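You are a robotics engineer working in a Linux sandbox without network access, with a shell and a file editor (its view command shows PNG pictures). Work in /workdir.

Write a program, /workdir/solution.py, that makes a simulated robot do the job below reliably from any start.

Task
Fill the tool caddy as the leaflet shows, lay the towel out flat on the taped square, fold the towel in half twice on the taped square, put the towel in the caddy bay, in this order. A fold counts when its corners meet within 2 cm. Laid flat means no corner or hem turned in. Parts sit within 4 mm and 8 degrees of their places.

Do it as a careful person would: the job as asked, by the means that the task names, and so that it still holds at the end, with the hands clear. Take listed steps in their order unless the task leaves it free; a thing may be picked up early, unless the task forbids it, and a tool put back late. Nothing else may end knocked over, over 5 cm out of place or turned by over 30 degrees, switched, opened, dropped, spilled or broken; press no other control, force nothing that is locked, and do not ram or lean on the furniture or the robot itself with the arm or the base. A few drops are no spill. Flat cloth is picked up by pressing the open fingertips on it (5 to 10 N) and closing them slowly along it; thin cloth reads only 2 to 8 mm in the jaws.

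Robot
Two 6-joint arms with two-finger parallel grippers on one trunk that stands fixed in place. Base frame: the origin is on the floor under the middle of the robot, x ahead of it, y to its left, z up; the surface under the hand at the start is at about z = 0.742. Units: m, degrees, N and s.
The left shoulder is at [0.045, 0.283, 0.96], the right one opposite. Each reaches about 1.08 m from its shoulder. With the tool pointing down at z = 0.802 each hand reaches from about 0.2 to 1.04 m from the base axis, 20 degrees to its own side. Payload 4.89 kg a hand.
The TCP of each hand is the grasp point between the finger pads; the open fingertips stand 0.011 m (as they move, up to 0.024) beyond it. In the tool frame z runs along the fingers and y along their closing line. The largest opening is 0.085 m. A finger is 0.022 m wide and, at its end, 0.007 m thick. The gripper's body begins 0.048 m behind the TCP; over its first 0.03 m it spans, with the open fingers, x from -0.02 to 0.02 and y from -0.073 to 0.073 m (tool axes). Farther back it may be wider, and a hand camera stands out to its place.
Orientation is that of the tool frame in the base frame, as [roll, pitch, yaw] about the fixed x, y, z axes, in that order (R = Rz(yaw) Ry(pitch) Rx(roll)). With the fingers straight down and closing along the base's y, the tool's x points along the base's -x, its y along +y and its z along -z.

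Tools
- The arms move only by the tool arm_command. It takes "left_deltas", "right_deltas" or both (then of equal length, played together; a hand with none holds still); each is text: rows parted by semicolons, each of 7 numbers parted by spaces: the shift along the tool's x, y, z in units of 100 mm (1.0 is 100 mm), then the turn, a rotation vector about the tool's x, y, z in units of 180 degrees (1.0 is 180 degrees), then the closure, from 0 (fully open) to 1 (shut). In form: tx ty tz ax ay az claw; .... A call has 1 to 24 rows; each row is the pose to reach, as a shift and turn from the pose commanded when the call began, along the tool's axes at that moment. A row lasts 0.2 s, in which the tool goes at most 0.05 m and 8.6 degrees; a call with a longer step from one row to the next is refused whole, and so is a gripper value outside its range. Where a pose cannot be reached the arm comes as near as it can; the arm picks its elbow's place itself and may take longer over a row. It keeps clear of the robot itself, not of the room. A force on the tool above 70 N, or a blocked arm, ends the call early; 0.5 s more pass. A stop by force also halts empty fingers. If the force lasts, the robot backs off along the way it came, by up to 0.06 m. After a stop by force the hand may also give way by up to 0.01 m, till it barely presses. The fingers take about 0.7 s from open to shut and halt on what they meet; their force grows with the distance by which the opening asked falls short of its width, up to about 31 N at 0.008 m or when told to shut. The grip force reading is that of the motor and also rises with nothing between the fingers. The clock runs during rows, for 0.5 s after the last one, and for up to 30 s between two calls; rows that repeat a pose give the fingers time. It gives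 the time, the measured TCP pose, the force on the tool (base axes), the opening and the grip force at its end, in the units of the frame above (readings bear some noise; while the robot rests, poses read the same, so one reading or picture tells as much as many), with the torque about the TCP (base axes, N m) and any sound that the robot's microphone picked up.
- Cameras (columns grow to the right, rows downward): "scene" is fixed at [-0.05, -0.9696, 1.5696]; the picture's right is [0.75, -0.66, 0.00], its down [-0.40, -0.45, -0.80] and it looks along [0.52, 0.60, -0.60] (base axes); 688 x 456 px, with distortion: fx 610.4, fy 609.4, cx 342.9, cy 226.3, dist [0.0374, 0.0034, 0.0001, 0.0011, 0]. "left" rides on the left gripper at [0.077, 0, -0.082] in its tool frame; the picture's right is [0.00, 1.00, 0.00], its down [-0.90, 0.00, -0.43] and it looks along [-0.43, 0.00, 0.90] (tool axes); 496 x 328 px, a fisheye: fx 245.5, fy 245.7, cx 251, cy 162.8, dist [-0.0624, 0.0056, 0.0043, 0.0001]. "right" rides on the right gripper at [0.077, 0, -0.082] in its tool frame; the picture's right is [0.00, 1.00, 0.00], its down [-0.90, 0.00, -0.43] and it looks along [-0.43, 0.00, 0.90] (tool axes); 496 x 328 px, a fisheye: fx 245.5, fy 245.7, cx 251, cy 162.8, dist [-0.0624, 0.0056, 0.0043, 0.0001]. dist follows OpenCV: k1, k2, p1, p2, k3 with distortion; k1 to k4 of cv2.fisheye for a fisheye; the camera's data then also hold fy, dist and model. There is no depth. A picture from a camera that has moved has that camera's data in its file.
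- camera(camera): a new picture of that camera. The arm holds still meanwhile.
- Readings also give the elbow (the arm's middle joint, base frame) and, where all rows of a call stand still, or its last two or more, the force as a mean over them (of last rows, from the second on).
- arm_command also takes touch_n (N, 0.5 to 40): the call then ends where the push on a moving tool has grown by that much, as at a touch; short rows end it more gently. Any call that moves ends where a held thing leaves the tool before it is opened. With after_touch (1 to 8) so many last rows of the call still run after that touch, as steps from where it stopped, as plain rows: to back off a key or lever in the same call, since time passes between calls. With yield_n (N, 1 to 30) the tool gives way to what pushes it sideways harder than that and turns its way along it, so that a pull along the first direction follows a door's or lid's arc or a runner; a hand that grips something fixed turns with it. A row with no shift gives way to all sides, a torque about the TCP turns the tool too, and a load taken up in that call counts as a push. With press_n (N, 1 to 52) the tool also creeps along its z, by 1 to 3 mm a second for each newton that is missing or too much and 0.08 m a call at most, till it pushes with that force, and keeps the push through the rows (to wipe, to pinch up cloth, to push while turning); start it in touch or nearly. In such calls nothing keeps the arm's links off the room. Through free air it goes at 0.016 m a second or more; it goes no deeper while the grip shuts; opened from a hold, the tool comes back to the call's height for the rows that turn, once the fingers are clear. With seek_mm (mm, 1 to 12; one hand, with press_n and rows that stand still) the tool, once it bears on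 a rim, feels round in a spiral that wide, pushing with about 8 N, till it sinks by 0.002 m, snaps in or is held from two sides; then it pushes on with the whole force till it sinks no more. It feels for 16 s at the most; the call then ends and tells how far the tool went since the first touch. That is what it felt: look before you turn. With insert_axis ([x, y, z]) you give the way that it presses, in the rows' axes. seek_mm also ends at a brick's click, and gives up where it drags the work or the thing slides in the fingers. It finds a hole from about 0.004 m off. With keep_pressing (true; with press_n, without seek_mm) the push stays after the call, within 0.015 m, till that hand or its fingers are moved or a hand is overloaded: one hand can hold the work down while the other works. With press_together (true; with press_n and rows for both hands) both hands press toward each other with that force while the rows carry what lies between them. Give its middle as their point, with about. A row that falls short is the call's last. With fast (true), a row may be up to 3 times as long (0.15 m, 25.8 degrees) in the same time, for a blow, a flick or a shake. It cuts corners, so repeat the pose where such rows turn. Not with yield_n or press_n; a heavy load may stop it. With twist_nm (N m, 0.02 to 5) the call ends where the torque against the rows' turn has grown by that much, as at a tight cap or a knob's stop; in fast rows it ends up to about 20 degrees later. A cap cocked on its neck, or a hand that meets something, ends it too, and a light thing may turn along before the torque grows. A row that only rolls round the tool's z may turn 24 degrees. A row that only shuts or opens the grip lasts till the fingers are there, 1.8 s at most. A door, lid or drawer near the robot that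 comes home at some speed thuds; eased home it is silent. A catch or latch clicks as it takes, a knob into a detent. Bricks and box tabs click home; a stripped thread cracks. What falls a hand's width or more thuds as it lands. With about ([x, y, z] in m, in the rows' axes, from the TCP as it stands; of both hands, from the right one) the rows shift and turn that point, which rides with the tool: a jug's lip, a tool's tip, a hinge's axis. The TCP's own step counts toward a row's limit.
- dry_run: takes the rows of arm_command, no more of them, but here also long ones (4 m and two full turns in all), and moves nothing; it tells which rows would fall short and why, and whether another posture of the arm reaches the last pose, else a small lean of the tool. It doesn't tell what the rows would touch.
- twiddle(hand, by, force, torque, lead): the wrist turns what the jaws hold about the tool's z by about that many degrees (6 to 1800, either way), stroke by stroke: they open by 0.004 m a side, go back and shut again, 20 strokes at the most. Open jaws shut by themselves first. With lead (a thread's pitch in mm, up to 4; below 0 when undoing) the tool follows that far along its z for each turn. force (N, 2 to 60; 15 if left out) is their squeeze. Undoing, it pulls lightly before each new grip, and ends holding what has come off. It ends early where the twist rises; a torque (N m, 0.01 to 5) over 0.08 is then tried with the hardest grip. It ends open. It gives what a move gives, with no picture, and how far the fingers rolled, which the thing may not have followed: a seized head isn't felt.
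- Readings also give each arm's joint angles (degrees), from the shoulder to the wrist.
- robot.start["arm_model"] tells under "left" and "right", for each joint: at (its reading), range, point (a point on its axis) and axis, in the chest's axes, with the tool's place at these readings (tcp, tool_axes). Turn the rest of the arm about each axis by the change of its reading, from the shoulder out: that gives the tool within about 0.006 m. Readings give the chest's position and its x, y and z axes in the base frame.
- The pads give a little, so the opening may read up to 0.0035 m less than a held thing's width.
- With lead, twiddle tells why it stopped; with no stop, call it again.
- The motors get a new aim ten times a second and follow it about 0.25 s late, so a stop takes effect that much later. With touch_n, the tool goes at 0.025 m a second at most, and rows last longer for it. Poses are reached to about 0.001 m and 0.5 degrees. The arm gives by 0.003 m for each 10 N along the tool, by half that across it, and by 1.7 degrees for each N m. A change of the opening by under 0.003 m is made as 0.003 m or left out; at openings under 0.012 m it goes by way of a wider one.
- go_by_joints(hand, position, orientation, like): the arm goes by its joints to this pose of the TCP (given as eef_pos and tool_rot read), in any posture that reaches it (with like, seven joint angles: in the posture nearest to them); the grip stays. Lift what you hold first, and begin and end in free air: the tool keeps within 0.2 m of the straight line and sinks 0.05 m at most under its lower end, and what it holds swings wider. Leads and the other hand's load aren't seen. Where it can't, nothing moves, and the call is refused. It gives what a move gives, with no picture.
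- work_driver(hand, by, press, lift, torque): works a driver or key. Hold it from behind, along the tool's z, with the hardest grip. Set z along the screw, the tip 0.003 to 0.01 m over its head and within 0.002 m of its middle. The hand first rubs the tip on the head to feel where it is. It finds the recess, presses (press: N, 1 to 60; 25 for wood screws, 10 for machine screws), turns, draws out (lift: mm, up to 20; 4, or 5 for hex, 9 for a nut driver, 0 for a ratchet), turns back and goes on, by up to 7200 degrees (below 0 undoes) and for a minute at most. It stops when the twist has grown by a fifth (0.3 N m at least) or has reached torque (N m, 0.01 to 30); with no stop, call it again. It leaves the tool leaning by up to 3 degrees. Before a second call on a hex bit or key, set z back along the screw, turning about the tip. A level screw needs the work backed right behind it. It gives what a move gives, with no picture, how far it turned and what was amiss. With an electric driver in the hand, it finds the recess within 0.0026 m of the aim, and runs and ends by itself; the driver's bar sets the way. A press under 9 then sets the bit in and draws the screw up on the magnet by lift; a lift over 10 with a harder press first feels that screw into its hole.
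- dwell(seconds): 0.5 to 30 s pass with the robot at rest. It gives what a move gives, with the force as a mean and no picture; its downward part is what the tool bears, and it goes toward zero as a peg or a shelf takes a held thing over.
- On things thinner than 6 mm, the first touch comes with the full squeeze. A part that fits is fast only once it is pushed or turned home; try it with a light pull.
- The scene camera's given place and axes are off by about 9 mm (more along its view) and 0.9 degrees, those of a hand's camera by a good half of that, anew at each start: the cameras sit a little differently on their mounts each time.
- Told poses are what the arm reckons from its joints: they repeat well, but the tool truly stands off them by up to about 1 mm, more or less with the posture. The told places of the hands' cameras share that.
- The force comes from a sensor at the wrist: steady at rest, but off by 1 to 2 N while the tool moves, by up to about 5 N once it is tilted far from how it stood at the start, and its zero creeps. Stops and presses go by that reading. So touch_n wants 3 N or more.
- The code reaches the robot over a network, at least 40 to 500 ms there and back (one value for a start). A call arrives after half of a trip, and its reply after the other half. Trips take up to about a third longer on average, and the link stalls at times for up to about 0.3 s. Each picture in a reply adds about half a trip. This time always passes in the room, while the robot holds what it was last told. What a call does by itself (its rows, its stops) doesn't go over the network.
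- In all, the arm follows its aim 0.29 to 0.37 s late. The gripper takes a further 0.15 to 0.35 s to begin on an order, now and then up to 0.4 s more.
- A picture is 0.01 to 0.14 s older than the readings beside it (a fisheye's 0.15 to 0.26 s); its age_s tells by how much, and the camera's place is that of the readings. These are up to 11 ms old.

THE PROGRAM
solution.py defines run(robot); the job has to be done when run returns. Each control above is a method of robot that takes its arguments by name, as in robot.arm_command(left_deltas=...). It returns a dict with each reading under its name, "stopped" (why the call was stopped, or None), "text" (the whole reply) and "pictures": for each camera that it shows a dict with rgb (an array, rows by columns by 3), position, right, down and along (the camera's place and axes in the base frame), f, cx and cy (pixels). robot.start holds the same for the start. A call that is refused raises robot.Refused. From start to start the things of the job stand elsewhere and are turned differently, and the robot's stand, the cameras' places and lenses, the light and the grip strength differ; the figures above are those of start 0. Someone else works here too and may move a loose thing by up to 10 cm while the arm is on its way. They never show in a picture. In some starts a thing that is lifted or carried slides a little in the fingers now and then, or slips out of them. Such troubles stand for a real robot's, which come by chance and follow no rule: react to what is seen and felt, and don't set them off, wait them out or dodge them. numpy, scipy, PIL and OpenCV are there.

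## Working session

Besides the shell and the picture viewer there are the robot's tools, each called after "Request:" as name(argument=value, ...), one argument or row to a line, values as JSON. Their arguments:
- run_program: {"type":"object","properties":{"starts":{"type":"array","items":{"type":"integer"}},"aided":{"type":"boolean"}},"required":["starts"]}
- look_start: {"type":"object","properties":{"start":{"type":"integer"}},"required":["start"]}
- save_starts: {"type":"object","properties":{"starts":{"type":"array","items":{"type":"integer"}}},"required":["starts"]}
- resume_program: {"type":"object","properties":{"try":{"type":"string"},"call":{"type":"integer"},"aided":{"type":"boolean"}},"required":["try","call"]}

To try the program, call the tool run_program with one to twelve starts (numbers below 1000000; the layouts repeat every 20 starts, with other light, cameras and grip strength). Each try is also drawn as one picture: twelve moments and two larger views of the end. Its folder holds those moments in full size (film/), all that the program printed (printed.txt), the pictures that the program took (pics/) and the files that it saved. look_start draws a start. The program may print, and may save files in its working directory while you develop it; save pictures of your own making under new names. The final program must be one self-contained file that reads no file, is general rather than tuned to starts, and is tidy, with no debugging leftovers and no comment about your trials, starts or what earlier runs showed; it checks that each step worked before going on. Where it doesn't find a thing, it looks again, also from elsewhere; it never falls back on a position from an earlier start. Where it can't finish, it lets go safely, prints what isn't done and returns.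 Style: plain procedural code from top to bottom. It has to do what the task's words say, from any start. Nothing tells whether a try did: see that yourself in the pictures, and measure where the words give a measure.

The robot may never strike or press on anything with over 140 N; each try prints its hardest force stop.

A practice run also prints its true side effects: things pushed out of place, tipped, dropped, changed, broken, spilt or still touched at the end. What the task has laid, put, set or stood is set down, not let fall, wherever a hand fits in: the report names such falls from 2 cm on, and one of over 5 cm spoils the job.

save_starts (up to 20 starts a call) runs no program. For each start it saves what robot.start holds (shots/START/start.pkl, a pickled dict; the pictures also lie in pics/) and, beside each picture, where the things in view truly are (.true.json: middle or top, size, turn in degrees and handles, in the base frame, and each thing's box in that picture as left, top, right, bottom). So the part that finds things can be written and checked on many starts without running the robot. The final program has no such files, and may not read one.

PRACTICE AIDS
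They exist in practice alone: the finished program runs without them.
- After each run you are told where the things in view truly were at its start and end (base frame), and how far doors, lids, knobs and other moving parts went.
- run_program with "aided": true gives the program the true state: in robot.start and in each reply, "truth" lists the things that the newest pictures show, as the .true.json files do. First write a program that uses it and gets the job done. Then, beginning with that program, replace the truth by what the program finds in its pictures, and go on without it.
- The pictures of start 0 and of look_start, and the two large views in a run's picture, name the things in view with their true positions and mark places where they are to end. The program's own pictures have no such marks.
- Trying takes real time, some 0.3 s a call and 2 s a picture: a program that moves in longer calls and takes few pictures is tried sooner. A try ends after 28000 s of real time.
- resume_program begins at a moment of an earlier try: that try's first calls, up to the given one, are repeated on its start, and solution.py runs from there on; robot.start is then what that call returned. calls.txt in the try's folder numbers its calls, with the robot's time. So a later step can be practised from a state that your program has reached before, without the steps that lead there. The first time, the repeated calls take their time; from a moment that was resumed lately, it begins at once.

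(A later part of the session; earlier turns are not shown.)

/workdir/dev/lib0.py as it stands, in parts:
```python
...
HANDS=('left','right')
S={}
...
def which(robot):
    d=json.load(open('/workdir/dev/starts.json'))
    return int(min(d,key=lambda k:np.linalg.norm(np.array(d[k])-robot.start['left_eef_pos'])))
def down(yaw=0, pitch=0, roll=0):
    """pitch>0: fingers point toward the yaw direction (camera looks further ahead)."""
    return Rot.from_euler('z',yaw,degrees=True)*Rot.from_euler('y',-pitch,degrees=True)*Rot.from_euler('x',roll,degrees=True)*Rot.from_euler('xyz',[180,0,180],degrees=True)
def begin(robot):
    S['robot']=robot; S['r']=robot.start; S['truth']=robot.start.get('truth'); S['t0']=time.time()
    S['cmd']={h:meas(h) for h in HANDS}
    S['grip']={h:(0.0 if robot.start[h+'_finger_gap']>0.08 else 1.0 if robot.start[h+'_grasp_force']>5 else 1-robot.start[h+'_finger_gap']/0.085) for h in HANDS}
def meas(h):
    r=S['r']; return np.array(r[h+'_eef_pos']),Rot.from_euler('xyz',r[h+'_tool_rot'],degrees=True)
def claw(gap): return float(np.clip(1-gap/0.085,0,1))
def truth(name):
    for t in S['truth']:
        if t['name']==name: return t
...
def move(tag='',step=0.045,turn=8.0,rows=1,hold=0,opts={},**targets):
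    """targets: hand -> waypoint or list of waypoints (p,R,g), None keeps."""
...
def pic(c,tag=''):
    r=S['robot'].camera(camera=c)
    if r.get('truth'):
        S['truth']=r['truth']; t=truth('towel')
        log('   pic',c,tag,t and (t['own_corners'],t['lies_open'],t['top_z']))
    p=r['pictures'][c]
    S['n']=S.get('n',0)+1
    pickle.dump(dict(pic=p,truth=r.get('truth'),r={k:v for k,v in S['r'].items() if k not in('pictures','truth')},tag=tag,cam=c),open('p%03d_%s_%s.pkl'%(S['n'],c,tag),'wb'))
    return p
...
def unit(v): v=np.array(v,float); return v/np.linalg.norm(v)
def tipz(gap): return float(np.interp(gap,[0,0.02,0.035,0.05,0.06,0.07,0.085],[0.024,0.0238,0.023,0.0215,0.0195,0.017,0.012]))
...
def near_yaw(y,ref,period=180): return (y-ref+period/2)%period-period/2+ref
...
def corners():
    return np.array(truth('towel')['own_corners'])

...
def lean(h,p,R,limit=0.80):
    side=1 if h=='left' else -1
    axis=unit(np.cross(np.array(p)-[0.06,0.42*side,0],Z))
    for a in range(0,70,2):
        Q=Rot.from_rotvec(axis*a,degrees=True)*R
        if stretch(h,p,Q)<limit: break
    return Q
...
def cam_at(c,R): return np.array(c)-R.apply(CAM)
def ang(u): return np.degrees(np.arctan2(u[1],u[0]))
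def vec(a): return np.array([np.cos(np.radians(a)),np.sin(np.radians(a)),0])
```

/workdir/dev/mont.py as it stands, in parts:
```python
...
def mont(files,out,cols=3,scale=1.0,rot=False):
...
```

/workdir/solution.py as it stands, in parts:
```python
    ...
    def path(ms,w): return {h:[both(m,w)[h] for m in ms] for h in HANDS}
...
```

Request:
run_program(
  starts=[0,1,2,3,5,6,10,15],
  aided=true,
)

```text
start 0: the program crashed; ended at 16 s after 16 calls; force stops 0; side effects: none; picture: runs/006_start0/film.png
truly, at the start (base frame, m): tool caddy middle [0.571, -0.225, 0.756], turned -93.0 degrees; agate mortar middle [0.483, -0.424, 0.761], turned -94.0 degrees; brass sieve middle [0.556, -0.428, 0.76], turned -94.0 degrees; agate pestle middle [0.613, -0.432, 0.783], turned -94.0 degrees; powder brush middle [0.664, -0.436, 0.797], turned -94.0 degrees; micro spatula middle [0.715, -0.439, 0.802], turned -94.0 degrees; towel middle [0.616, 0.095, 0.76], its own corners [[0.59, 0.02, 0.743], [0.549, 0.111, 0.743], [0.603, 0.226, 0.743], [0.725, 0.074, 0.743]], 30% lying open; taped square top [0.65, 0.16, 0.742], turned -90.0 degrees; caddy bay top [0.534, -0.223, 0.746], turned -93.0 degrees; grinding kit leaflet middle [0.891, -0.361, 0.875], turned -95.0 degrees; white drying tray middle [0.595, -0.431, 0.754], turned -94.0 degrees
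truly, at the end (base frame, m): tool caddy middle [0.571, -0.225, 0.756], turned -93.0 degrees; agate mortar middle [0.483, -0.424, 0.761], turned -94.0 degrees; brass sieve middle [0.556, -0.428, 0.76], turned -94.0 degrees; agate pestle middle [0.613, -0.432, 0.783], turned -94.0 degrees; powder brush middle [0.664, -0.436, 0.797], turned -94.0 degrees; micro spatula middle [0.715, -0.439, 0.802], turned -94.0 degrees; towel middle [0.616, 0.095, 0.76], its own corners [[0.59, 0.02, 0.743], [0.549, 0.111, 0.743], [0.603, 0.226, 0.743], [0.725, 0.074, 0.743]], 30% lying open; taped square top [0.65, 0.16, 0.742], turned -90.0 degrees; caddy bay top [0.534, -0.223, 0.746], turned -93.0 degrees; grinding kit leaflet middle [0.891, -0.361, 0.875], turned -95.0 degrees; white drying tray middle [0.595, -0.431, 0.754], turned -94.0 degrees
Traceback (most recent call last):
  File "solution.py", line 18, in run
    ty=tray['yaw']+90
       ~~~~^^^^^^^
TypeError: 'NoneType' object is not subscriptable

start 1: the program ran to its end; ended at 72 s after 42 calls; force stops 0; side effects: none; picture: runs/006_start1/film.png
truly, at the start (base frame, m): tool caddy middle [0.624, -0.077, 0.756], turned -93.0 degrees; agate mortar middle [0.478, -0.285, 0.761], turned -90.0 degrees; brass sieve middle [0.551, -0.286, 0.76], turned -90.0 degrees; agate pestle middle [0.609, -0.286, 0.783], turned -90.0 degrees; powder brush middle [0.66, -0.286, 0.797], turned -90.0 degrees; micro spatula middle [0.711, -0.286, 0.802], turned -90.0 degrees; towel middle [0.535, 0.241, 0.759], its own corners [[0.491, 0.153, 0.743], [0.51, 0.292, 0.751], [0.501, 0.405, 0.743], [0.678, 0.206, 0.743]], 36% lying open; taped square top [0.65, 0.31, 0.742], turned -90.0 degrees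; caddy bay top [0.588, -0.075, 0.746], turned -93.0 degrees; white drying tray middle [0.591, -0.286, 0.754], turned -90.0 degrees; grinding kit leaflet middle [0.919, -0.189, 0.875], turned -88.0 degrees
truly, at the end (base frame, m): tool caddy middle [0.624, -0.077, 0.756], turned -93.0 degrees; agate mortar middle [0.478, -0.285, 0.761], turned -90.0 degrees; brass sieve middle [0.551, -0.286, 0.76], turned -90.0 degrees; agate pestle middle [0.609, -0.286, 0.783], turned -90.0 degrees; powder brush middle [0.66, -0.286, 0.797], turned -90.0 degrees; micro spatula middle [0.711, -0.286, 0.802], turned -90.0 degrees; towel middle [0.637, 0.3, 0.743], its own corners [[0.46, 0.149, 0.743], [0.462, 0.442, 0.743], [0.792, 0.444, 0.743], [0.79, 0.17, 0.743]], 98% lying open; taped square top [0.65, 0.31, 0.742], turned -90.0 degrees; caddy bay top [0.588, -0.075, 0.746], turned -93.0 degrees; white drying tray middle [0.591, -0.286, 0.754], turned -90.0 degrees
gaps (0.0027, 0.0027) w 0.260 [-0.2, -2.2, 0.6] [0.3, 1.6, 0.0] 0.0027 0.0027
[0.293 0.33  0.274 0.331] 0.98 0.762

start 2: the program ran to its end; ended at 54 s after 42 calls; force stops 0; side effects: none; picture: runs/006_start2/film.png
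truly, at the start (base frame, m): tool caddy middle [0.447, -0.068, 0.756], turned -161.0 degrees; agate mortar middle [0.327, -0.325, 0.761], turned -90.0 degrees; brass sieve middle [0.4, -0.325, 0.76], turned -90.0 degrees; agate pestle middle [0.458, -0.325, 0.783], turned -90.0 degrees; powder brush middle [0.509, -0.325, 0.797], turned -90.0 degrees; micro spatula middle [0.56, -0.325, 0.802], turned -90.0 degrees; towel middle [0.399, 0.183, 0.759], its own corners [[0.331, 0.112, 0.743], [0.33, 0.198, 0.762], [0.422, 0.341, 0.743], [0.489, 0.111, 0.764]], 33% lying open; taped square top [0.5, 0.26, 0.742], turned -90.0 degrees; caddy bay top [0.435, -0.034, 0.746], turned -161.0 degrees; grinding kit leaflet middle [0.755, -0.2, 0.875], turned -98.0 degrees; white drying tray middle [0.44, -0.325, 0.754], turned -90.0 degrees
truly, at the end (base frame, m): tool caddy middle [0.398, 0.121, 0.756], turned -122.0 degrees; agate mortar middle [0.327, -0.325, 0.761], turned -90.0 degrees; brass sieve middle [0.4, -0.325, 0.76], turned -90.0 degrees; agate pestle middle [0.458, -0.325, 0.783], turned -90.0 degrees; powder brush middle [0.509, -0.325, 0.797], turned -90.0 degrees; micro spatula middle [0.56, -0.325, 0.802], turned -90.0 degrees; towel middle [0.48, 0.256, 0.751], its own corners [[0.315, 0.116, 0.747], [0.302, 0.392, 0.749], [0.642, 0.394, 0.743], [0.636, 0.109, 0.745]], 93% lying open; taped square top [0.5, 0.26, 0.742], turned -90.0 degrees; caddy bay top [0.367, 0.141, 0.746], turned -122.0 degrees; white drying tray middle [0.44, -0.325, 0.754], turned -90.0 degrees
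gaps (0.0026, 0.0016) w 0.265 [-0.5, -0.6, -0.4] [0.5, 0.2, 0.5] 0.0026 0.0016
[0.276 0.34  0.285 0.321] 0.93 0.775

start 3: the program ran to its end; ended at 68 s after 42 calls; force stops 0; side effects: none; picture: runs/006_start3/film.png
truly, at the start (base frame, m): tool caddy middle [0.522, -0.098, 0.756], turned 178.0 degrees; agate mortar middle [0.377, -0.325, 0.761], turned -90.0 degrees; brass sieve middle [0.45, -0.325, 0.76], turned -90.0 degrees; agate pestle middle [0.508, -0.325, 0.783], turned -90.0 degrees; powder brush middle [0.559, -0.325, 0.797], turned -90.0 degrees; micro spatula middle [0.61, -0.325, 0.802], turned -90.0 degrees; towel middle [0.438, 0.155, 0.758], its own corners [[0.396, 0.101, 0.743], [0.373, 0.196, 0.757], [0.438, 0.306, 0.743], [0.537, 0.076, 0.743]], 32% lying open; taped square top [0.55, 0.26, 0.742], turned -90.0 degrees; caddy bay top [0.524, -0.061, 0.746], turned 178.0 degrees; grinding kit leaflet middle [0.825, -0.132, 0.875], turned -96.0 degrees; white drying tray middle [0.49, -0.325, 0.754], turned -90.0 degrees
truly, at the end (base frame, m): tool caddy middle [0.504, -0.075, 0.756], turned -177.0 degrees; agate mortar middle [0.377, -0.325, 0.761], turned -90.0 degrees; brass sieve middle [0.45, -0.325, 0.76], turned -90.0 degrees; agate pestle middle [0.508, -0.325, 0.783], turned -90.0 degrees; powder brush middle [0.559, -0.325, 0.797], turned -90.0 degrees; micro spatula middle [0.61, -0.325, 0.802], turned -90.0 degrees; towel middle [0.501, 0.384, 0.753], its own corners [[0.465, 0.243, 0.743], [0.408, 0.448, 0.78], [0.707, 0.4, 0.746], [0.471, 0.371, 0.747]], 38% lying open; taped square top [0.55, 0.26, 0.742], turned -90.0 degrees; caddy bay top [0.502, -0.038, 0.746], turned -177.0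 degrees; white drying tray middle [0.49, -0.325, 0.754], turned -90.0 degrees
gaps (0.0024, 0.0333) w 0.310 [-0.3, -0.4, 0.0] [-0.5, 0.5, -0.3] 0.0024 0.0333
[0.216 0.305 0.238 0.128] 0.38 0.788

start 5: the program ran to its end; ended at 69 s after 44 calls; force stops 0; side effects: none; picture: runs/006_start5/film.png
truly, at the start (base frame, m): tool caddy middle [0.594, -0.176, 0.756], turned -94.0 degrees; agate mortar middle [0.485, -0.382, 0.761], turned -92.0 degrees; brass sieve middle [0.558, -0.384, 0.76], turned -92.0 degrees; agate pestle middle [0.616, -0.386, 0.783], turned -92.0 degrees; powder brush middle [0.667, -0.387, 0.797], turned -92.0 degrees; micro spatula middle [0.718, -0.389, 0.802], turned -92.0 degrees; towel middle [0.582, 0.112, 0.759], its own corners [[0.569, 0.026, 0.743], [0.506, 0.14, 0.769], [0.523, 0.265, 0.743], [0.676, 0.093, 0.743]], 33% lying open; taped square top [0.65, 0.21, 0.742], turned -90.0 degrees; caddy bay top [0.557, -0.173, 0.746], turned -94.0 degrees; grinding kit leaflet middle [0.918, -0.289, 0.875], turned -76.0 degrees; white drying tray middle [0.598, -0.385, 0.754], turned -92.0 degrees
truly, at the end (base frame, m): tool caddy middle [0.594, -0.176, 0.756], turned -94.0 degrees; agate mortar middle [0.485, -0.382, 0.761], turned -92.0 degrees; brass sieve middle [0.558, -0.384, 0.76], turned -92.0 degrees; agate pestle middle [0.616, -0.386, 0.783], turned -92.0 degrees; powder brush middle [0.667, -0.387, 0.797], turned -92.0 degrees; micro spatula middle [0.718, -0.389, 0.802], turned -92.0 degrees; towel middle [0.608, 0.328, 0.75], its own corners [[0.57, 0.207, 0.743], [0.471, 0.404, 0.743], [0.798, 0.363, 0.743], [0.622, 0.292, 0.743]], 42% lying open; taped square top [0.65, 0.21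, 0.742], turned -90.0 degrees; caddy bay top [0.557, -0.173, 0.746], turned -94.0 degrees; white drying tray middle [0.598, -0.385, 0.754], turned -92.0 degrees
gaps (0.0028, 0.0) w 0.310 [0.0, -0.3, -0.2] [-0.2, -0.3, -0.8] 0.0028 0.0
[0.22 0.33 0.19 0.1 ] 0.42 0.782

start 6: the program ran to its end; ended at 67 s after 42 calls; force stops 0; side effects: none; picture: runs/006_start6/film.png
truly, at the start (base frame, m): tool caddy middle [0.627, -0.119, 0.756], turned -92.0 degrees; agate mortar middle [0.485, -0.328, 0.761], turned -91.0 degrees; brass sieve middle [0.558, -0.329, 0.76], turned -91.0 degrees; agate pestle middle [0.616, -0.329, 0.783], turned -91.0 degrees; powder brush middle [0.667, -0.33, 0.797], turned -91.0 degrees; micro spatula middle [0.718, -0.33, 0.802], turned -91.0 degrees; towel middle [0.572, 0.261, 0.759], its own corners [[0.525, 0.195, 0.743], [0.511, 0.3, 0.743], [0.59, 0.402, 0.743], [0.658, 0.211, 0.743]], 32% lying open; taped square top [0.65, 0.26, 0.742], turned -90.0 degrees; caddy bay top [0.591, -0.117, 0.746], turned -92.0 degrees; white drying tray middle [0.598, -0.329, 0.754], turned -91.0 degrees; grinding kit leaflet middle [0.914, -0.254, 0.875], turned -93.0 degrees
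truly, at the end (base frame, m): tool caddy middle [0.627, -0.119, 0.756], turned -92.0 degrees; agate mortar middle [0.485, -0.328, 0.761], turned -91.0 degrees; brass sieve middle [0.558, -0.329, 0.76], turned -91.0 degrees; agate pestle middle [0.616, -0.329, 0.783], turned -91.0 degrees; powder brush middle [0.667, -0.33, 0.797], turned -91.0 degrees; micro spatula middle [0.718, -0.33, 0.802], turned -91.0 degrees; towel middle [0.655, 0.251, 0.744], its own corners [[0.516, 0.069, 0.743], [0.455, 0.356, 0.743], [0.792, 0.428, 0.743], [0.755, 0.168, 0.743]], 94% lying open; taped square top [0.65, 0.26, 0.742], turned -90.0 degrees; caddy bay top [0.591, -0.117, 0.746], turned -92.0 degrees; white drying tray middle [0.598, -0.329, 0.754], turned -91.0 degrees
gaps (0.0023, 0.0028) w 0.250 [-0.3, -1.4, 0.2] [-0.3, 0.8, 0.2] 0.0023 0.0023
[0.293 0.345 0.263 0.259] 0.94 0.758

start 10: the program crashed; ended at 15 s after 16 calls; force stops 0; side effects: none; picture: runs/006_start10/film.png
truly, at the start (base frame, m): tool caddy middle [0.629, -0.278, 0.756], turned -94.0 degrees; agate mortar middle [0.527, -0.475, 0.761], turned -90.0 degrees; brass sieve middle [0.6, -0.475, 0.76], turned -90.0 degrees; agate pestle middle [0.658, -0.475, 0.783], turned -90.0 degrees; powder brush middle [0.709, -0.475, 0.797], turned -90.0 degrees; micro spatula middle [0.76, -0.475, 0.802], turned -90.0 degrees; towel middle [0.677, 0.07, 0.758], its own corners [[0.62, 0.022, 0.743], [0.6, 0.106, 0.754], [0.714, 0.229, 0.743], [0.776, -0.017, 0.743]], 36% lying open; taped square top [0.7, 0.11, 0.742], turned -90.0 degrees; caddy bay top [0.593, -0.275, 0.746], turned -94.0 degrees; white drying tray middle [0.64, -0.475, 0.754], turned -90.0 degrees;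 grinding kit leaflet middle [0.972, -0.339, 0.875], turned -87.0 degrees
truly, at the end (base frame, m): tool caddy middle [0.629, -0.278, 0.756], turned -94.0 degrees; agate mortar middle [0.527, -0.475, 0.761], turned -90.0 degrees; brass sieve middle [0.6, -0.475, 0.76], turned -90.0 degrees; agate pestle middle [0.658, -0.475, 0.783], turned -90.0 degrees; powder brush middle [0.709, -0.475, 0.797], turned -90.0 degrees; micro spatula middle [0.76, -0.475, 0.802], turned -90.0 degrees; towel middle [0.677, 0.07, 0.758], its own corners [[0.62, 0.022, 0.743], [0.6, 0.106, 0.754], [0.714, 0.229, 0.743], [0.776, -0.017, 0.743]], 36% lying open; taped square top [0.7, 0.11, 0.742], turned -90.0 degrees; caddy bay top [0.593, -0.275, 0.746], turned -94.0 degrees; grinding kit leaflet middle [0.972, -0.339, 0.875], turned -87.0 degrees; white drying tray middle [0.64, -0.475, 0.754], turned -90.0 degrees
Traceback (most recent call last):
  File "solution.py", line 18, in run
    ty=tray['yaw']+90
       ~~~~^^^^^^^
TypeError: 'NoneType' object is not subscriptable

start 15: the program ran to its end; ended at 72 s after 42 calls; force stops 0; side effects: none; picture: runs/006_start15/film.png
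truly, at the start (base frame, m): tool caddy middle [0.485, -0.073, 0.756], turned -90.0 degrees; agate mortar middle [0.38, -0.28, 0.761], turned -85.0 degrees; brass sieve middle [0.452, -0.273, 0.76], turned -85.0 degrees; agate pestle middle [0.51, -0.268, 0.783], turned -85.0 degrees; powder brush middle [0.561, -0.263, 0.797], turned -85.0 degrees; micro spatula middle [0.612, -0.259, 0.802], turned -85.0 degrees; towel middle [0.524, 0.289, 0.759], its own corners [[0.472, 0.219, 0.743], [0.515, 0.357, 0.744], [0.541, 0.442, 0.743], [0.606, 0.214, 0.743]], 30% lying open; taped square top [0.55, 0.31, 0.742], turned -90.0 degrees; caddy bay top [0.448, -0.073, 0.746], turned -90.0 degrees; grinding kit leaflet middle [0.797, -0.072, 0.875], turned -83.0 degrees; white drying tray middle [0.492, -0.269, 0.754], turned -85.0 degrees
truly, at the end (base frame, m): tool caddy middle [0.485, -0.073, 0.756], turned -90.0 degrees; agate mortar middle [0.38, -0.28, 0.761], turned -85.0 degrees; brass sieve middle [0.452, -0.273, 0.76], turned -85.0 degrees; agate pestle middle [0.51, -0.268, 0.783], turned -85.0 degrees; powder brush middle [0.561, -0.263, 0.797], turned -85.0 degrees; micro spatula middle [0.612, -0.259, 0.802], turned -85.0 degrees; towel middle [0.535, 0.296, 0.743], its own corners [[0.361, 0.145, 0.744], [0.357, 0.434, 0.743], [0.699, 0.444, 0.743], [0.698, 0.16, 0.743]], 98% lying open; taped square top [0.55, 0.31, 0.742], turned -90.0 degrees; caddy bay top [0.448, -0.073, 0.746], turned -90.0 degrees; white drying tray middle [0.492, -0.269, 0.754], turned -85.0 degrees; grinding kit leaflet middle [0.797, -0.073, 0.875], turned -84.0 degrees
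gaps (0.0021, 0.0033) w 0.266 [0.2, -2.9, 0.1] [-0.3, 2.2, -0.4] 0.0021 0.0033
[0.289 0.342 0.284 0.337] 0.98 0.756
```

```bash
cd /workdir; cat > dev/vis0.py <<'EOF'
import numpy as np, cv2, pickle, glob
TABLE=0.742
def load(run,tag):
    return [pickle.load(open(f,'rb')) for f in sorted(glob.glob(f'/workdir/runs/{run}/p*_{tag}.pkl'))]
def project(p,P):
    Q=(np.asarray(P,float)-p['position'])@np.array([p['right'],p['down'],p['along']]).T
    k=p['dist']
    if p['model']=='fisheye':
        r=np.hypot(Q[...,0],Q[...,1])+1e-12; t=np.arctan2(r,Q[...,2]); s=t*(1+k[0]*t**2+k[1]*t**4+k[2]*t**6+k[3]*t**8)/r
        return np.stack([p['cx']+p['f']*s*Q[...,0],p['cy']+p['fy']*s*Q[...,1]],-1)
    x=Q[...,0]/Q[...,2]; y=Q[...,1]/Q[...,2]; r2=x*x+y*y; s=1+k[0]*r2+k[1]*r2**2+k[4]*r2**3
    return np.stack([p['cx']+p['f']*(x*s+2*k[2]*x*y+k[3]*(r2+2*x*x)),p['cy']+p['fy']*(y*s+k[2]*(r2+2*y*y)+2*k[3]*x*y)],-1)
def top(p,c,half,res=0.001,z=TABLE,yaw=0,half2=None):
    """rows: -x (far is up), cols: -y"""
    a=np.arange(half,-half,-res); b=a if half2 is None else np.arange(half2,-half2,-res); A,B=np.meshgrid(a,b,indexing='ij')
    cs,sn=np.cos(np.radians(yaw)),np.sin(np.radians(yaw))
    uv=project(p,np.stack([c[0]+A*cs-B*sn,c[1]+A*sn+B*cs,np.full_like(A,z)],-1)).astype(np.float32)
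    return cv2.remap(p['rgb'],uv[...,0],uv[...,1],cv2.INTER_CUBIC)[:,:,::-1].copy()
def T(d,name):
    for t in d['truth']:
        if t['name']==name: return t
EOF
cat > /tmp/a.py <<'EOF'
import sys; sys.path.insert(0,'/workdir/dev')
from vis0 import *; from mont import mont
ims=[]
for s in (1,2,3,5,6,15):
    r=f'006_start{s}'; d=load(r,'heap0')[0]; t=T(d,'towel'); c=np.array(t['centre'])
    im=top(d['pic'],c,0.2,0.00125)
    for k,q in enumerate(t['own_corners']): cv2.putText(im,str(k),(int((0.2-q[1]+c[1])/0.00125)-4,int((0.2-q[0]+c[0])/0.00125)+4),0,0.5,(255,0,0),2)
    ims.append(im)
for s in (1,2,3,5,6,15):
    r=f'006_start{s}'; d=load(r,'flat')[0]; ims.append(top(d['pic'],T(d,'taped square')['top'],0.27,0.54/320))
for s in (1,2,3,5,6,15):
    r=f'006_start{s}'; ims.append(cv2.resize(load(r,'left_hang')[0]['pic']['rgb'][::-1,::-1,::-1][:,84:412],(320,320)))
mont(ims,'v/a.jpg',6)
EOF
python3 /tmp/a.py; grep -E "over|press|pinch|lift" runs/006_start2/log.txt | cut -c1-200 | tail -4
```

```text
  30.1    57 over     l [0.4236, 0.3258, 0.7693] F[-0.5, 0.4, 0.6] gap 0.0605 g0 | r [0.4779, 0.1201, 0.7694] F[0.0, 0.0, 1.3] gap 0.0605 g0  
  31.6    62 press    l [0.4235, 0.3259, 0.7618] F[0.1, 0.9, 1.8] gap 0.0605 g0 | r [0.4783, 0.1205, 0.7642] F[0.1, -1.2, 9.2] gap 0.0608 g2  
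  39.0    98 pinch    l [0.4234, 0.3259, 0.767] F[-5.6, -1.6, 25.5] gap 0.0026 g10 | r [0.4782, 0.1205, 0.7701] F[0.8, -0.2, 9.0] gap 0.0038 g44  
  41.9   125 lift     l [0.3486, 0.3606, 1.1102] F[-0.5, 0.5, -0.5] gap 0.0026 g10 | r [0.3517, 0.1408, 1.1091] F[0.0, -0.4, 0.2] gap 0.0016 g44  
```

View /workdir/v/a.jpg

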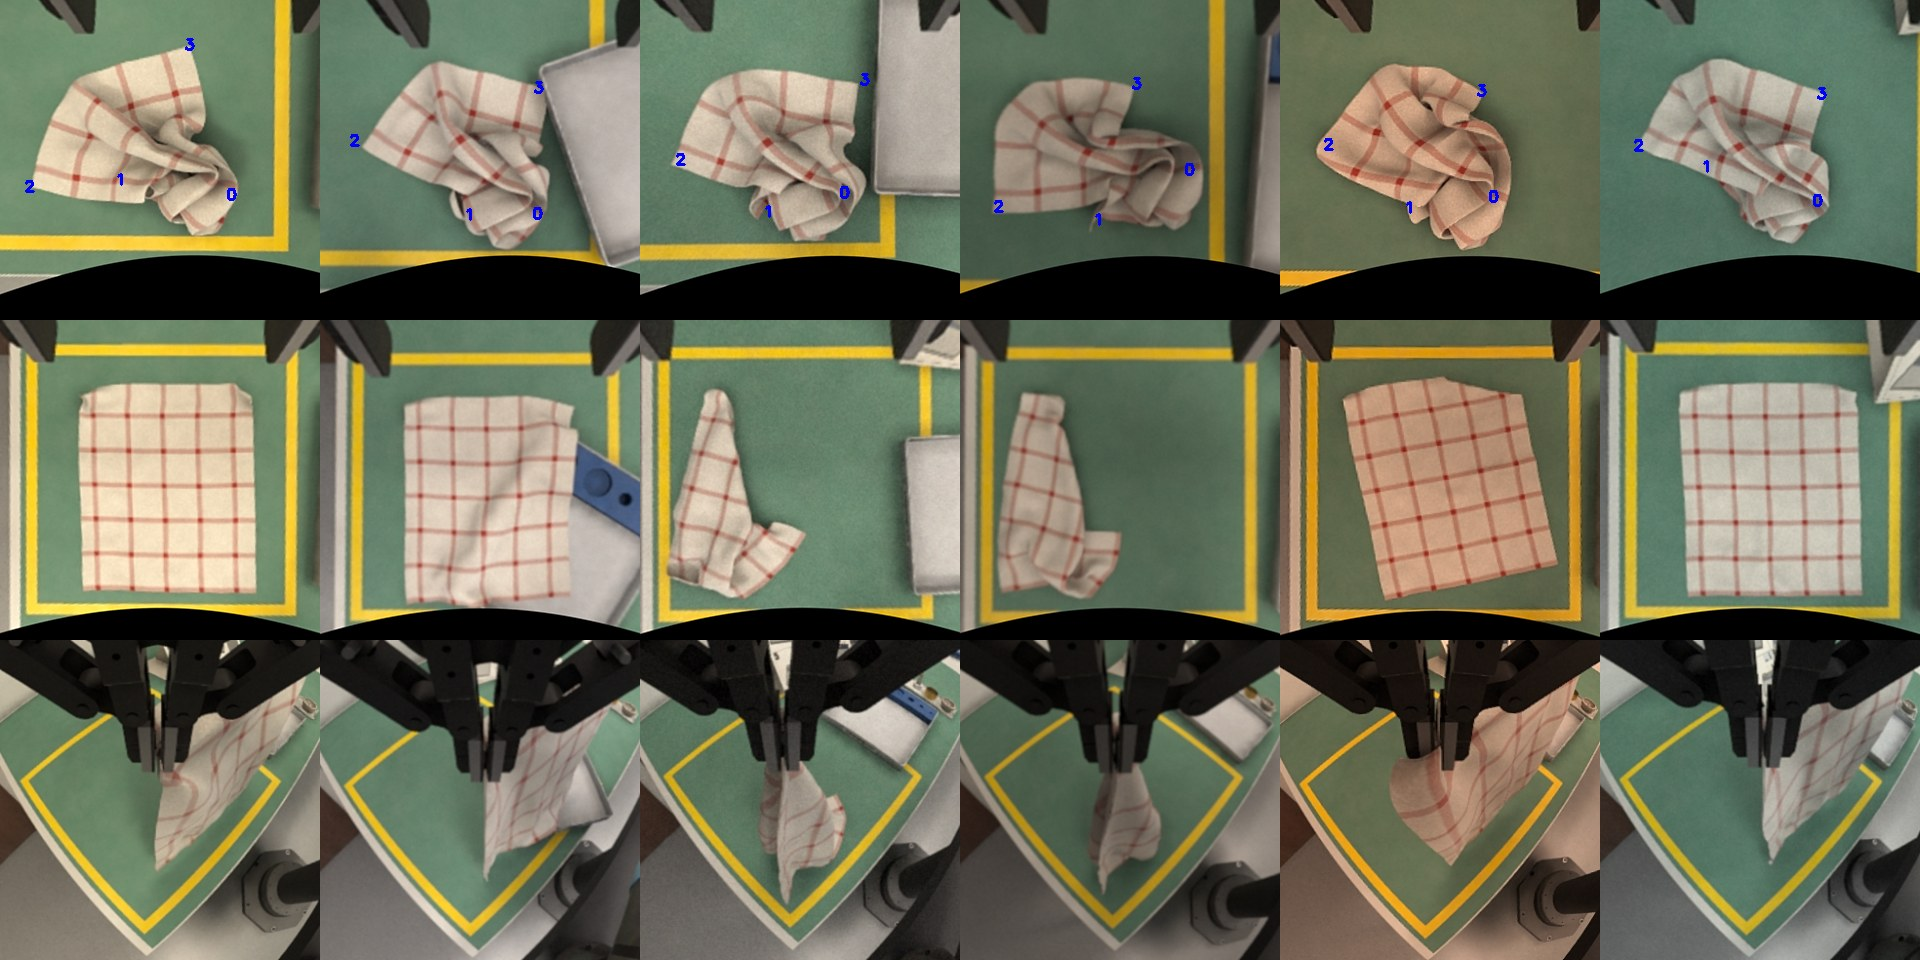

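```bash
cd /workdir; cat > /tmp/a.py <<'EOF'
import sys; sys.path.insert(0,'/workdir/dev')
from vis0 import *; from mont import mont
ims=[]
for s in (1,15,6):
    r=f'006_start{s}'; d=load(r,'laid')[0]; ims.append(d['pic']['rgb'][::-1,::-1,::-1].copy()); print(T(d,'towel')['own_corners'],d['r']['left_eef_pos'],d['r']['right_eef_pos'])
for s in (1,15,6):
    r=f'006_start{s}'; d=load(r,'flat')[0]; c=np.array(T(d,'taped square')['top'])+[0.11,0,0]; ims.append(top(d['pic'],c,0.09,0.36/496,half2=0.18)); print(T(d,'towel')['own_corners'])
mont(ims,'v/a.jpg',3,1.2)
EOF
python3 /tmp/a.py
```

```text
[[0.46, 0.149, 0.743], [0.462, 0.442, 0.743], [0.776, 0.427, 0.748], [0.78, 0.177, 0.75]] [0.7749, 0.4276, 0.7718] [0.7742, 0.1716, 0.7709]
[[0.361, 0.145, 0.744], [0.357, 0.434, 0.743], [0.675, 0.43, 0.748], [0.676, 0.17, 0.748]] [0.6757, 0.4294, 0.7727] [0.6749, 0.17, 0.7714]
[[0.516, 0.07, 0.743], [0.455, 0.356, 0.743], [0.762, 0.396, 0.746], [0.754, 0.167, 0.743]] [0.7734, 0.3723, 0.7714] [0.7746, 0.1297, 0.7715]
[[0.46, 0.149, 0.743], [0.462, 0.442, 0.743], [0.792, 0.444, 0.743], [0.79, 0.17, 0.743]]
[[0.361, 0.145, 0.744], [0.357, 0.434, 0.743], [0.699, 0.444, 0.743], [0.698, 0.16, 0.743]]
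[[0.516, 0.069, 0.743], [0.455, 0.356, 0.743], [0.792, 0.428, 0.743], [0.755, 0.168, 0.743]]
```

View /workdir/v/a.jpg

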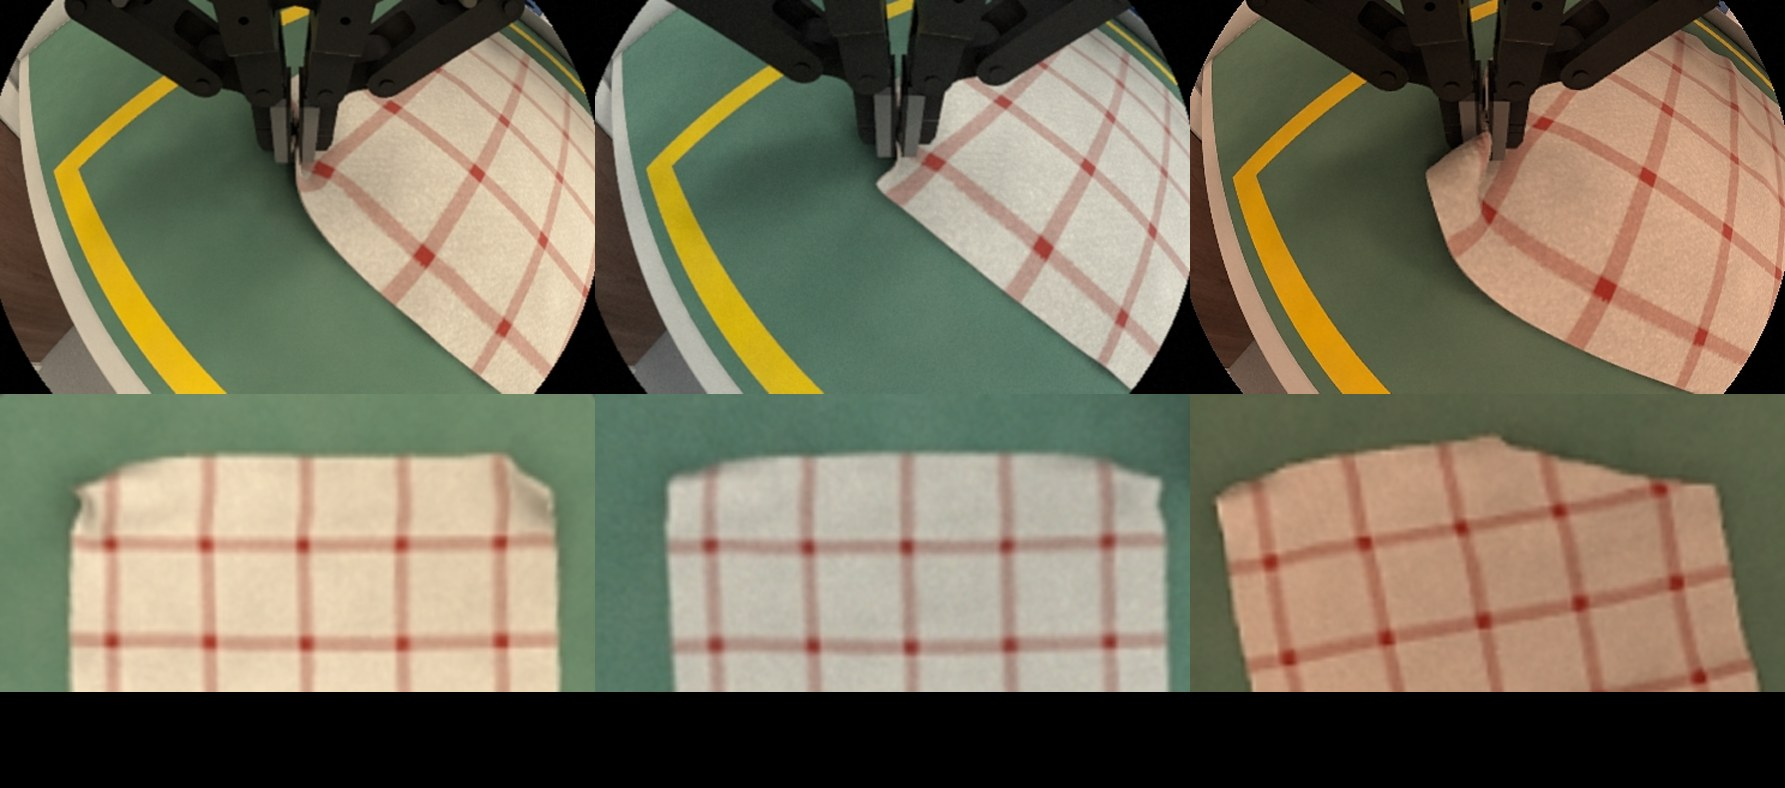

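```bash
cd /workdir
cat >> dev/lib0.py <<'EOF'
def ticket(tag):
    for k in range(100):
        try: os.close(os.open(f'/tmp/ticket_{tag}_{k}',os.O_CREAT|os.O_EXCL)); return k
        except FileExistsError: pass
def pinch2(T,bite=0.04,op=0.06,F=7,stay=True,z0=TABLE,n=8):
    """T: hand -> (edge point, inward unit u, yaw). inner finger lands `bite` inside the edge."""
    G={h:(np.array(c)+u*(bite-op/2))*[1,1,0]+Z*(z0+tipz(op)+0.006) for h,(c,u,y) in T.items()}
    move('over',**{h:[(G[h]+0.06*Z,down(T[h][2]),claw(op)),(G[h]+0.02*Z,),(G[h],)] for h in T})
    move('press',**{h:(None,) for h in T},rows=4,opts=dict(press_n=F))
    if stay: r=move('pinch',**{h:(S['cmd'][h][0]+T[h][1]*op/2,None,1.0) for h in T},rows=n,hold=3,opts=dict(press_n=F))
    else: r=move('pinch',**{h:(None,None,1.0) for h in T},rows=2,opts=dict(press_n=F))
    return r
def state(tag):
    t=truth('towel'); C=corners(); D=lambda i,j:int(1000*np.linalg.norm(C[i]-C[j]))
    return '%s 01:%d 12:%d 23:%d 03:%d 02:%d 13:%d open %.2f top %d'%(tag,D(0,1),D(1,2),D(2,3),D(0,3),D(0,2),D(1,3),t['lies_open'],1000*(t['top_z']-TABLE))
EOF
cat > solution.py <<'EOF'
import sys; sys.path.insert(0,'/workdir/dev')
from lib0 import *
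#   bite  op   stay relz  fold1: mode tilt relz   fold2: bite xfrac tilt relz
PAR=[(0.045,0.06,0,0.015, 'yaw',0,0.015, 0.04,0.5,0,0.015),
     (0.045,0.06,1,0.025, 'yaw',0,0.025, 0.04,0.5,0,0.025),
     (0.035,0.055,0,0.005,'yaw',0,0.005, 0.03,0.5,0,0.015),
     (0.035,0.055,1,0.015,'yaw',0,0.015, 0.03,0.5,30,0.015),
     (0.035,0.055,1,0.025,'yaw',30,0.02, 0.03,0.35,30,0.02),
     (0.028,0.05,1,0.005,'yaw',0,0.01, 0.025,0.5,0,0.015),
     (0.028,0.05,0,0.015,'yaw',30,0.015, 0.025,0.35,0,0.015),
     (0.035,0.055,1,0.02,'fix',0,0.015, 0.03,0.25,0,0.015),
     (0.035,0.055,1,0.01,'x',0,0.015, 0.03,0.5,45,0.015),
     (0.028,0.05,1,0.02,'x',30,0.015, 0.02,0.5,30,0.015)]
def run(robot):
    begin(robot); P=PAR[ticket('a')]; print(P)
    bite,op,stay,relz,mode,tilt,relz1,bite2,xf,tilt2,relz2=P
    sq=np.array(truth('taped square')['top']); c=np.array(truth('towel')['centre']); C=corners()
    def overview(tag,c=sq,hh=0.45):
        tg=dict(left=[(S['cmd']['left'][0]+0.06*Z,),(cam_at(c+[0,0,hh],down(0,-12)),down(0,-12),0)])
        b=S['cmd']['right'][0]
        if b[2]<0.9: tg['right']=[(b+0.06*Z,lean('right',b+0.06*Z,S['cmd']['right'][1])),(np.array([sq[0]-0.15,sq[1]-0.4,1.0]),down(45))]
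        move('up',**tg); pic('left',tag); print(state(tag))
    u2=vec(ang(c-C[2])+12); u3=vec(ang(c-C[3])+10)
    y2=near_yaw(ang(u2)-90,0); y3=near_yaw(ang(u3)-90,40)
    move('go',right=(C[3]*[1,1,0]+Z*0.90,down(y3)),left=(C[2]*[1,1,0]+Z*0.90,down(y2)))
    r=pinch2({'left':(C[2],u2,y2),'right':(C[3],u3,y3)},bite,op,stay=stay)
    a=S['cmd']['left'][0]; b=S['cmd']['right'][0]
    y2e=y2+near_yaw(-135-ang(u2),0,360); y3e=y3+near_yaw(135-ang(u3),0,360)
    m=np.array([sq[0]-0.15,sq[1]-0.01,TABLE+0.38])
    def both(m,w): return dict(left=(m+Y*w/2,down(y2e)),right=(m-Y*w/2,lean('right',m-Y*w/2,down(y3e),0.808)))
    def path(ms,w): return {h:[both(m,w)[h] for m in ms] for h in HANDS}
    B=both(m,0.23)
    r=move('lift',left=[(a+0.08*Z,),B['left']],right=[(b+0.08*Z,lean('right',b+0.08*Z,down(y3))),B['right']],step=0.04,hold=1)
    g=(r['left_finger_gap'],r['right_finger_gap'])
    r=move('stretch',**both(m,0.31),step=0.005,opts=dict(touch_n=3.5))
    w=np.linalg.norm(meas('left')[0]-meas('right')[0])
    print('gaps',g,'w %.3f'%w)
    if min(g)<0.001: return
    w-=0.012
    xe=sq[0]+0.14
    move('lay',**path([m-X*0.04,m+X*0.02-Z*0.06,np.array([xe-0.03,m[1],TABLE+0.07]),np.array([xe,m[1],TABLE+0.025+relz])],w),step=0.03)
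    move('open',left=(None,None,claw(0.06)),right=(None,None,claw(0.06)))
    overview('flat')
    C=corners(); ex=unit((C[2]-C[1]+C[3]-C[0])*[1,1,0]); ey=np.cross(Z,ex); a0=ang(ex)
    if mode=='x': T={'left':(C[2]-ey*0.018,-ex,a0-90),'right':(C[3]+ey*0.018,-ex,a0+90)}; b1=bite-0.005
    else: T={'left':(C[2],vec(a0-135),a0-45),'right':(C[3],vec(a0+135),a0+45)}; b1=bite
    move('go',**{h:(T[h][0]*[1,1,0]+Z*0.86,down(T[h][2])) for h in T})
    r=pinch2(T,b1,op,stay=stay)
    G={h:S['cmd'][h][0] for h in T}; W={}
    for h,s,i,j in (('left',1,2,1),('right',-1,3,0)):
        ins=(C[i]-T[h][0]-T[h][1]*b1); ix=ins@ex; iy=ins@ey
        end=C[j]+ex*ix-ey*iy; end[2]=TABLE+0.027+relz1
        W[h]=[]
        for f in np.linspace(0,1,9)[1:]:
            q=(1-np.cos(np.pi*f))/2*0.5+f*0.5
            p=G[h]+(end-G[h])*q+Z*0.10*np.sin(np.pi*f)-ey*s*0.004*np.sin(np.pi*f)
            R=down(T[h][2]-(s*90*q if mode=='yaw' else 0))
            R=Rot.from_rotvec(-ey*tilt*q,degrees=True)*R
            W[h].append((p,lean(h,p,R,0.81)))
    r=move('fold',**W,step=0.025); g=(r['left_finger_gap'],r['right_finger_gap'])
    pic('left','held1'); print(state('held1'),g)
    move('open',left=(None,None,claw(0.06)),right=(None,None,claw(0.06)))
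    overview('fold1',sq-X*0.06,0.35)
    C=corners(); A=(C[0]+C[3])/2; B=(C[1]+C[2])/2; ey=unit((B-A)*[1,1,0]); ex=np.cross(ey,Z); a0=ang(ex)
    e=A+ex*0.17*xf
    move('go',left=(e*[1,1,0]+Z*0.86,down(a0)))
    r=pinch2({'left':(e,ey,a0)},bite2,op,stay=stay,z0=TABLE+0.006)
    G=S['cmd']['left'][0]; end=B+ex*0.17*xf-ey*bite2; end[2]=TABLE+0.03+relz2; W=[]
    for f in np.linspace(0,1,9)[1:]:
        q=(1-np.cos(np.pi*f))/2*0.5+f*0.5
        W.append((G+(end-G)*q+Z*0.085*np.sin(np.pi*f),Rot.from_rotvec(-ex*tilt2*q,degrees=True)*down(a0)))
    r=move('fold',left=W,step=0.025)
    pic('left','held2'); print(state('held2'),r['left_finger_gap'])
    move('open',left=(None,None,claw(0.06)))
    overview('fold2',sq-X*0.06+Y*0.06,0.3)
EOF
```

```text
(no output)
```

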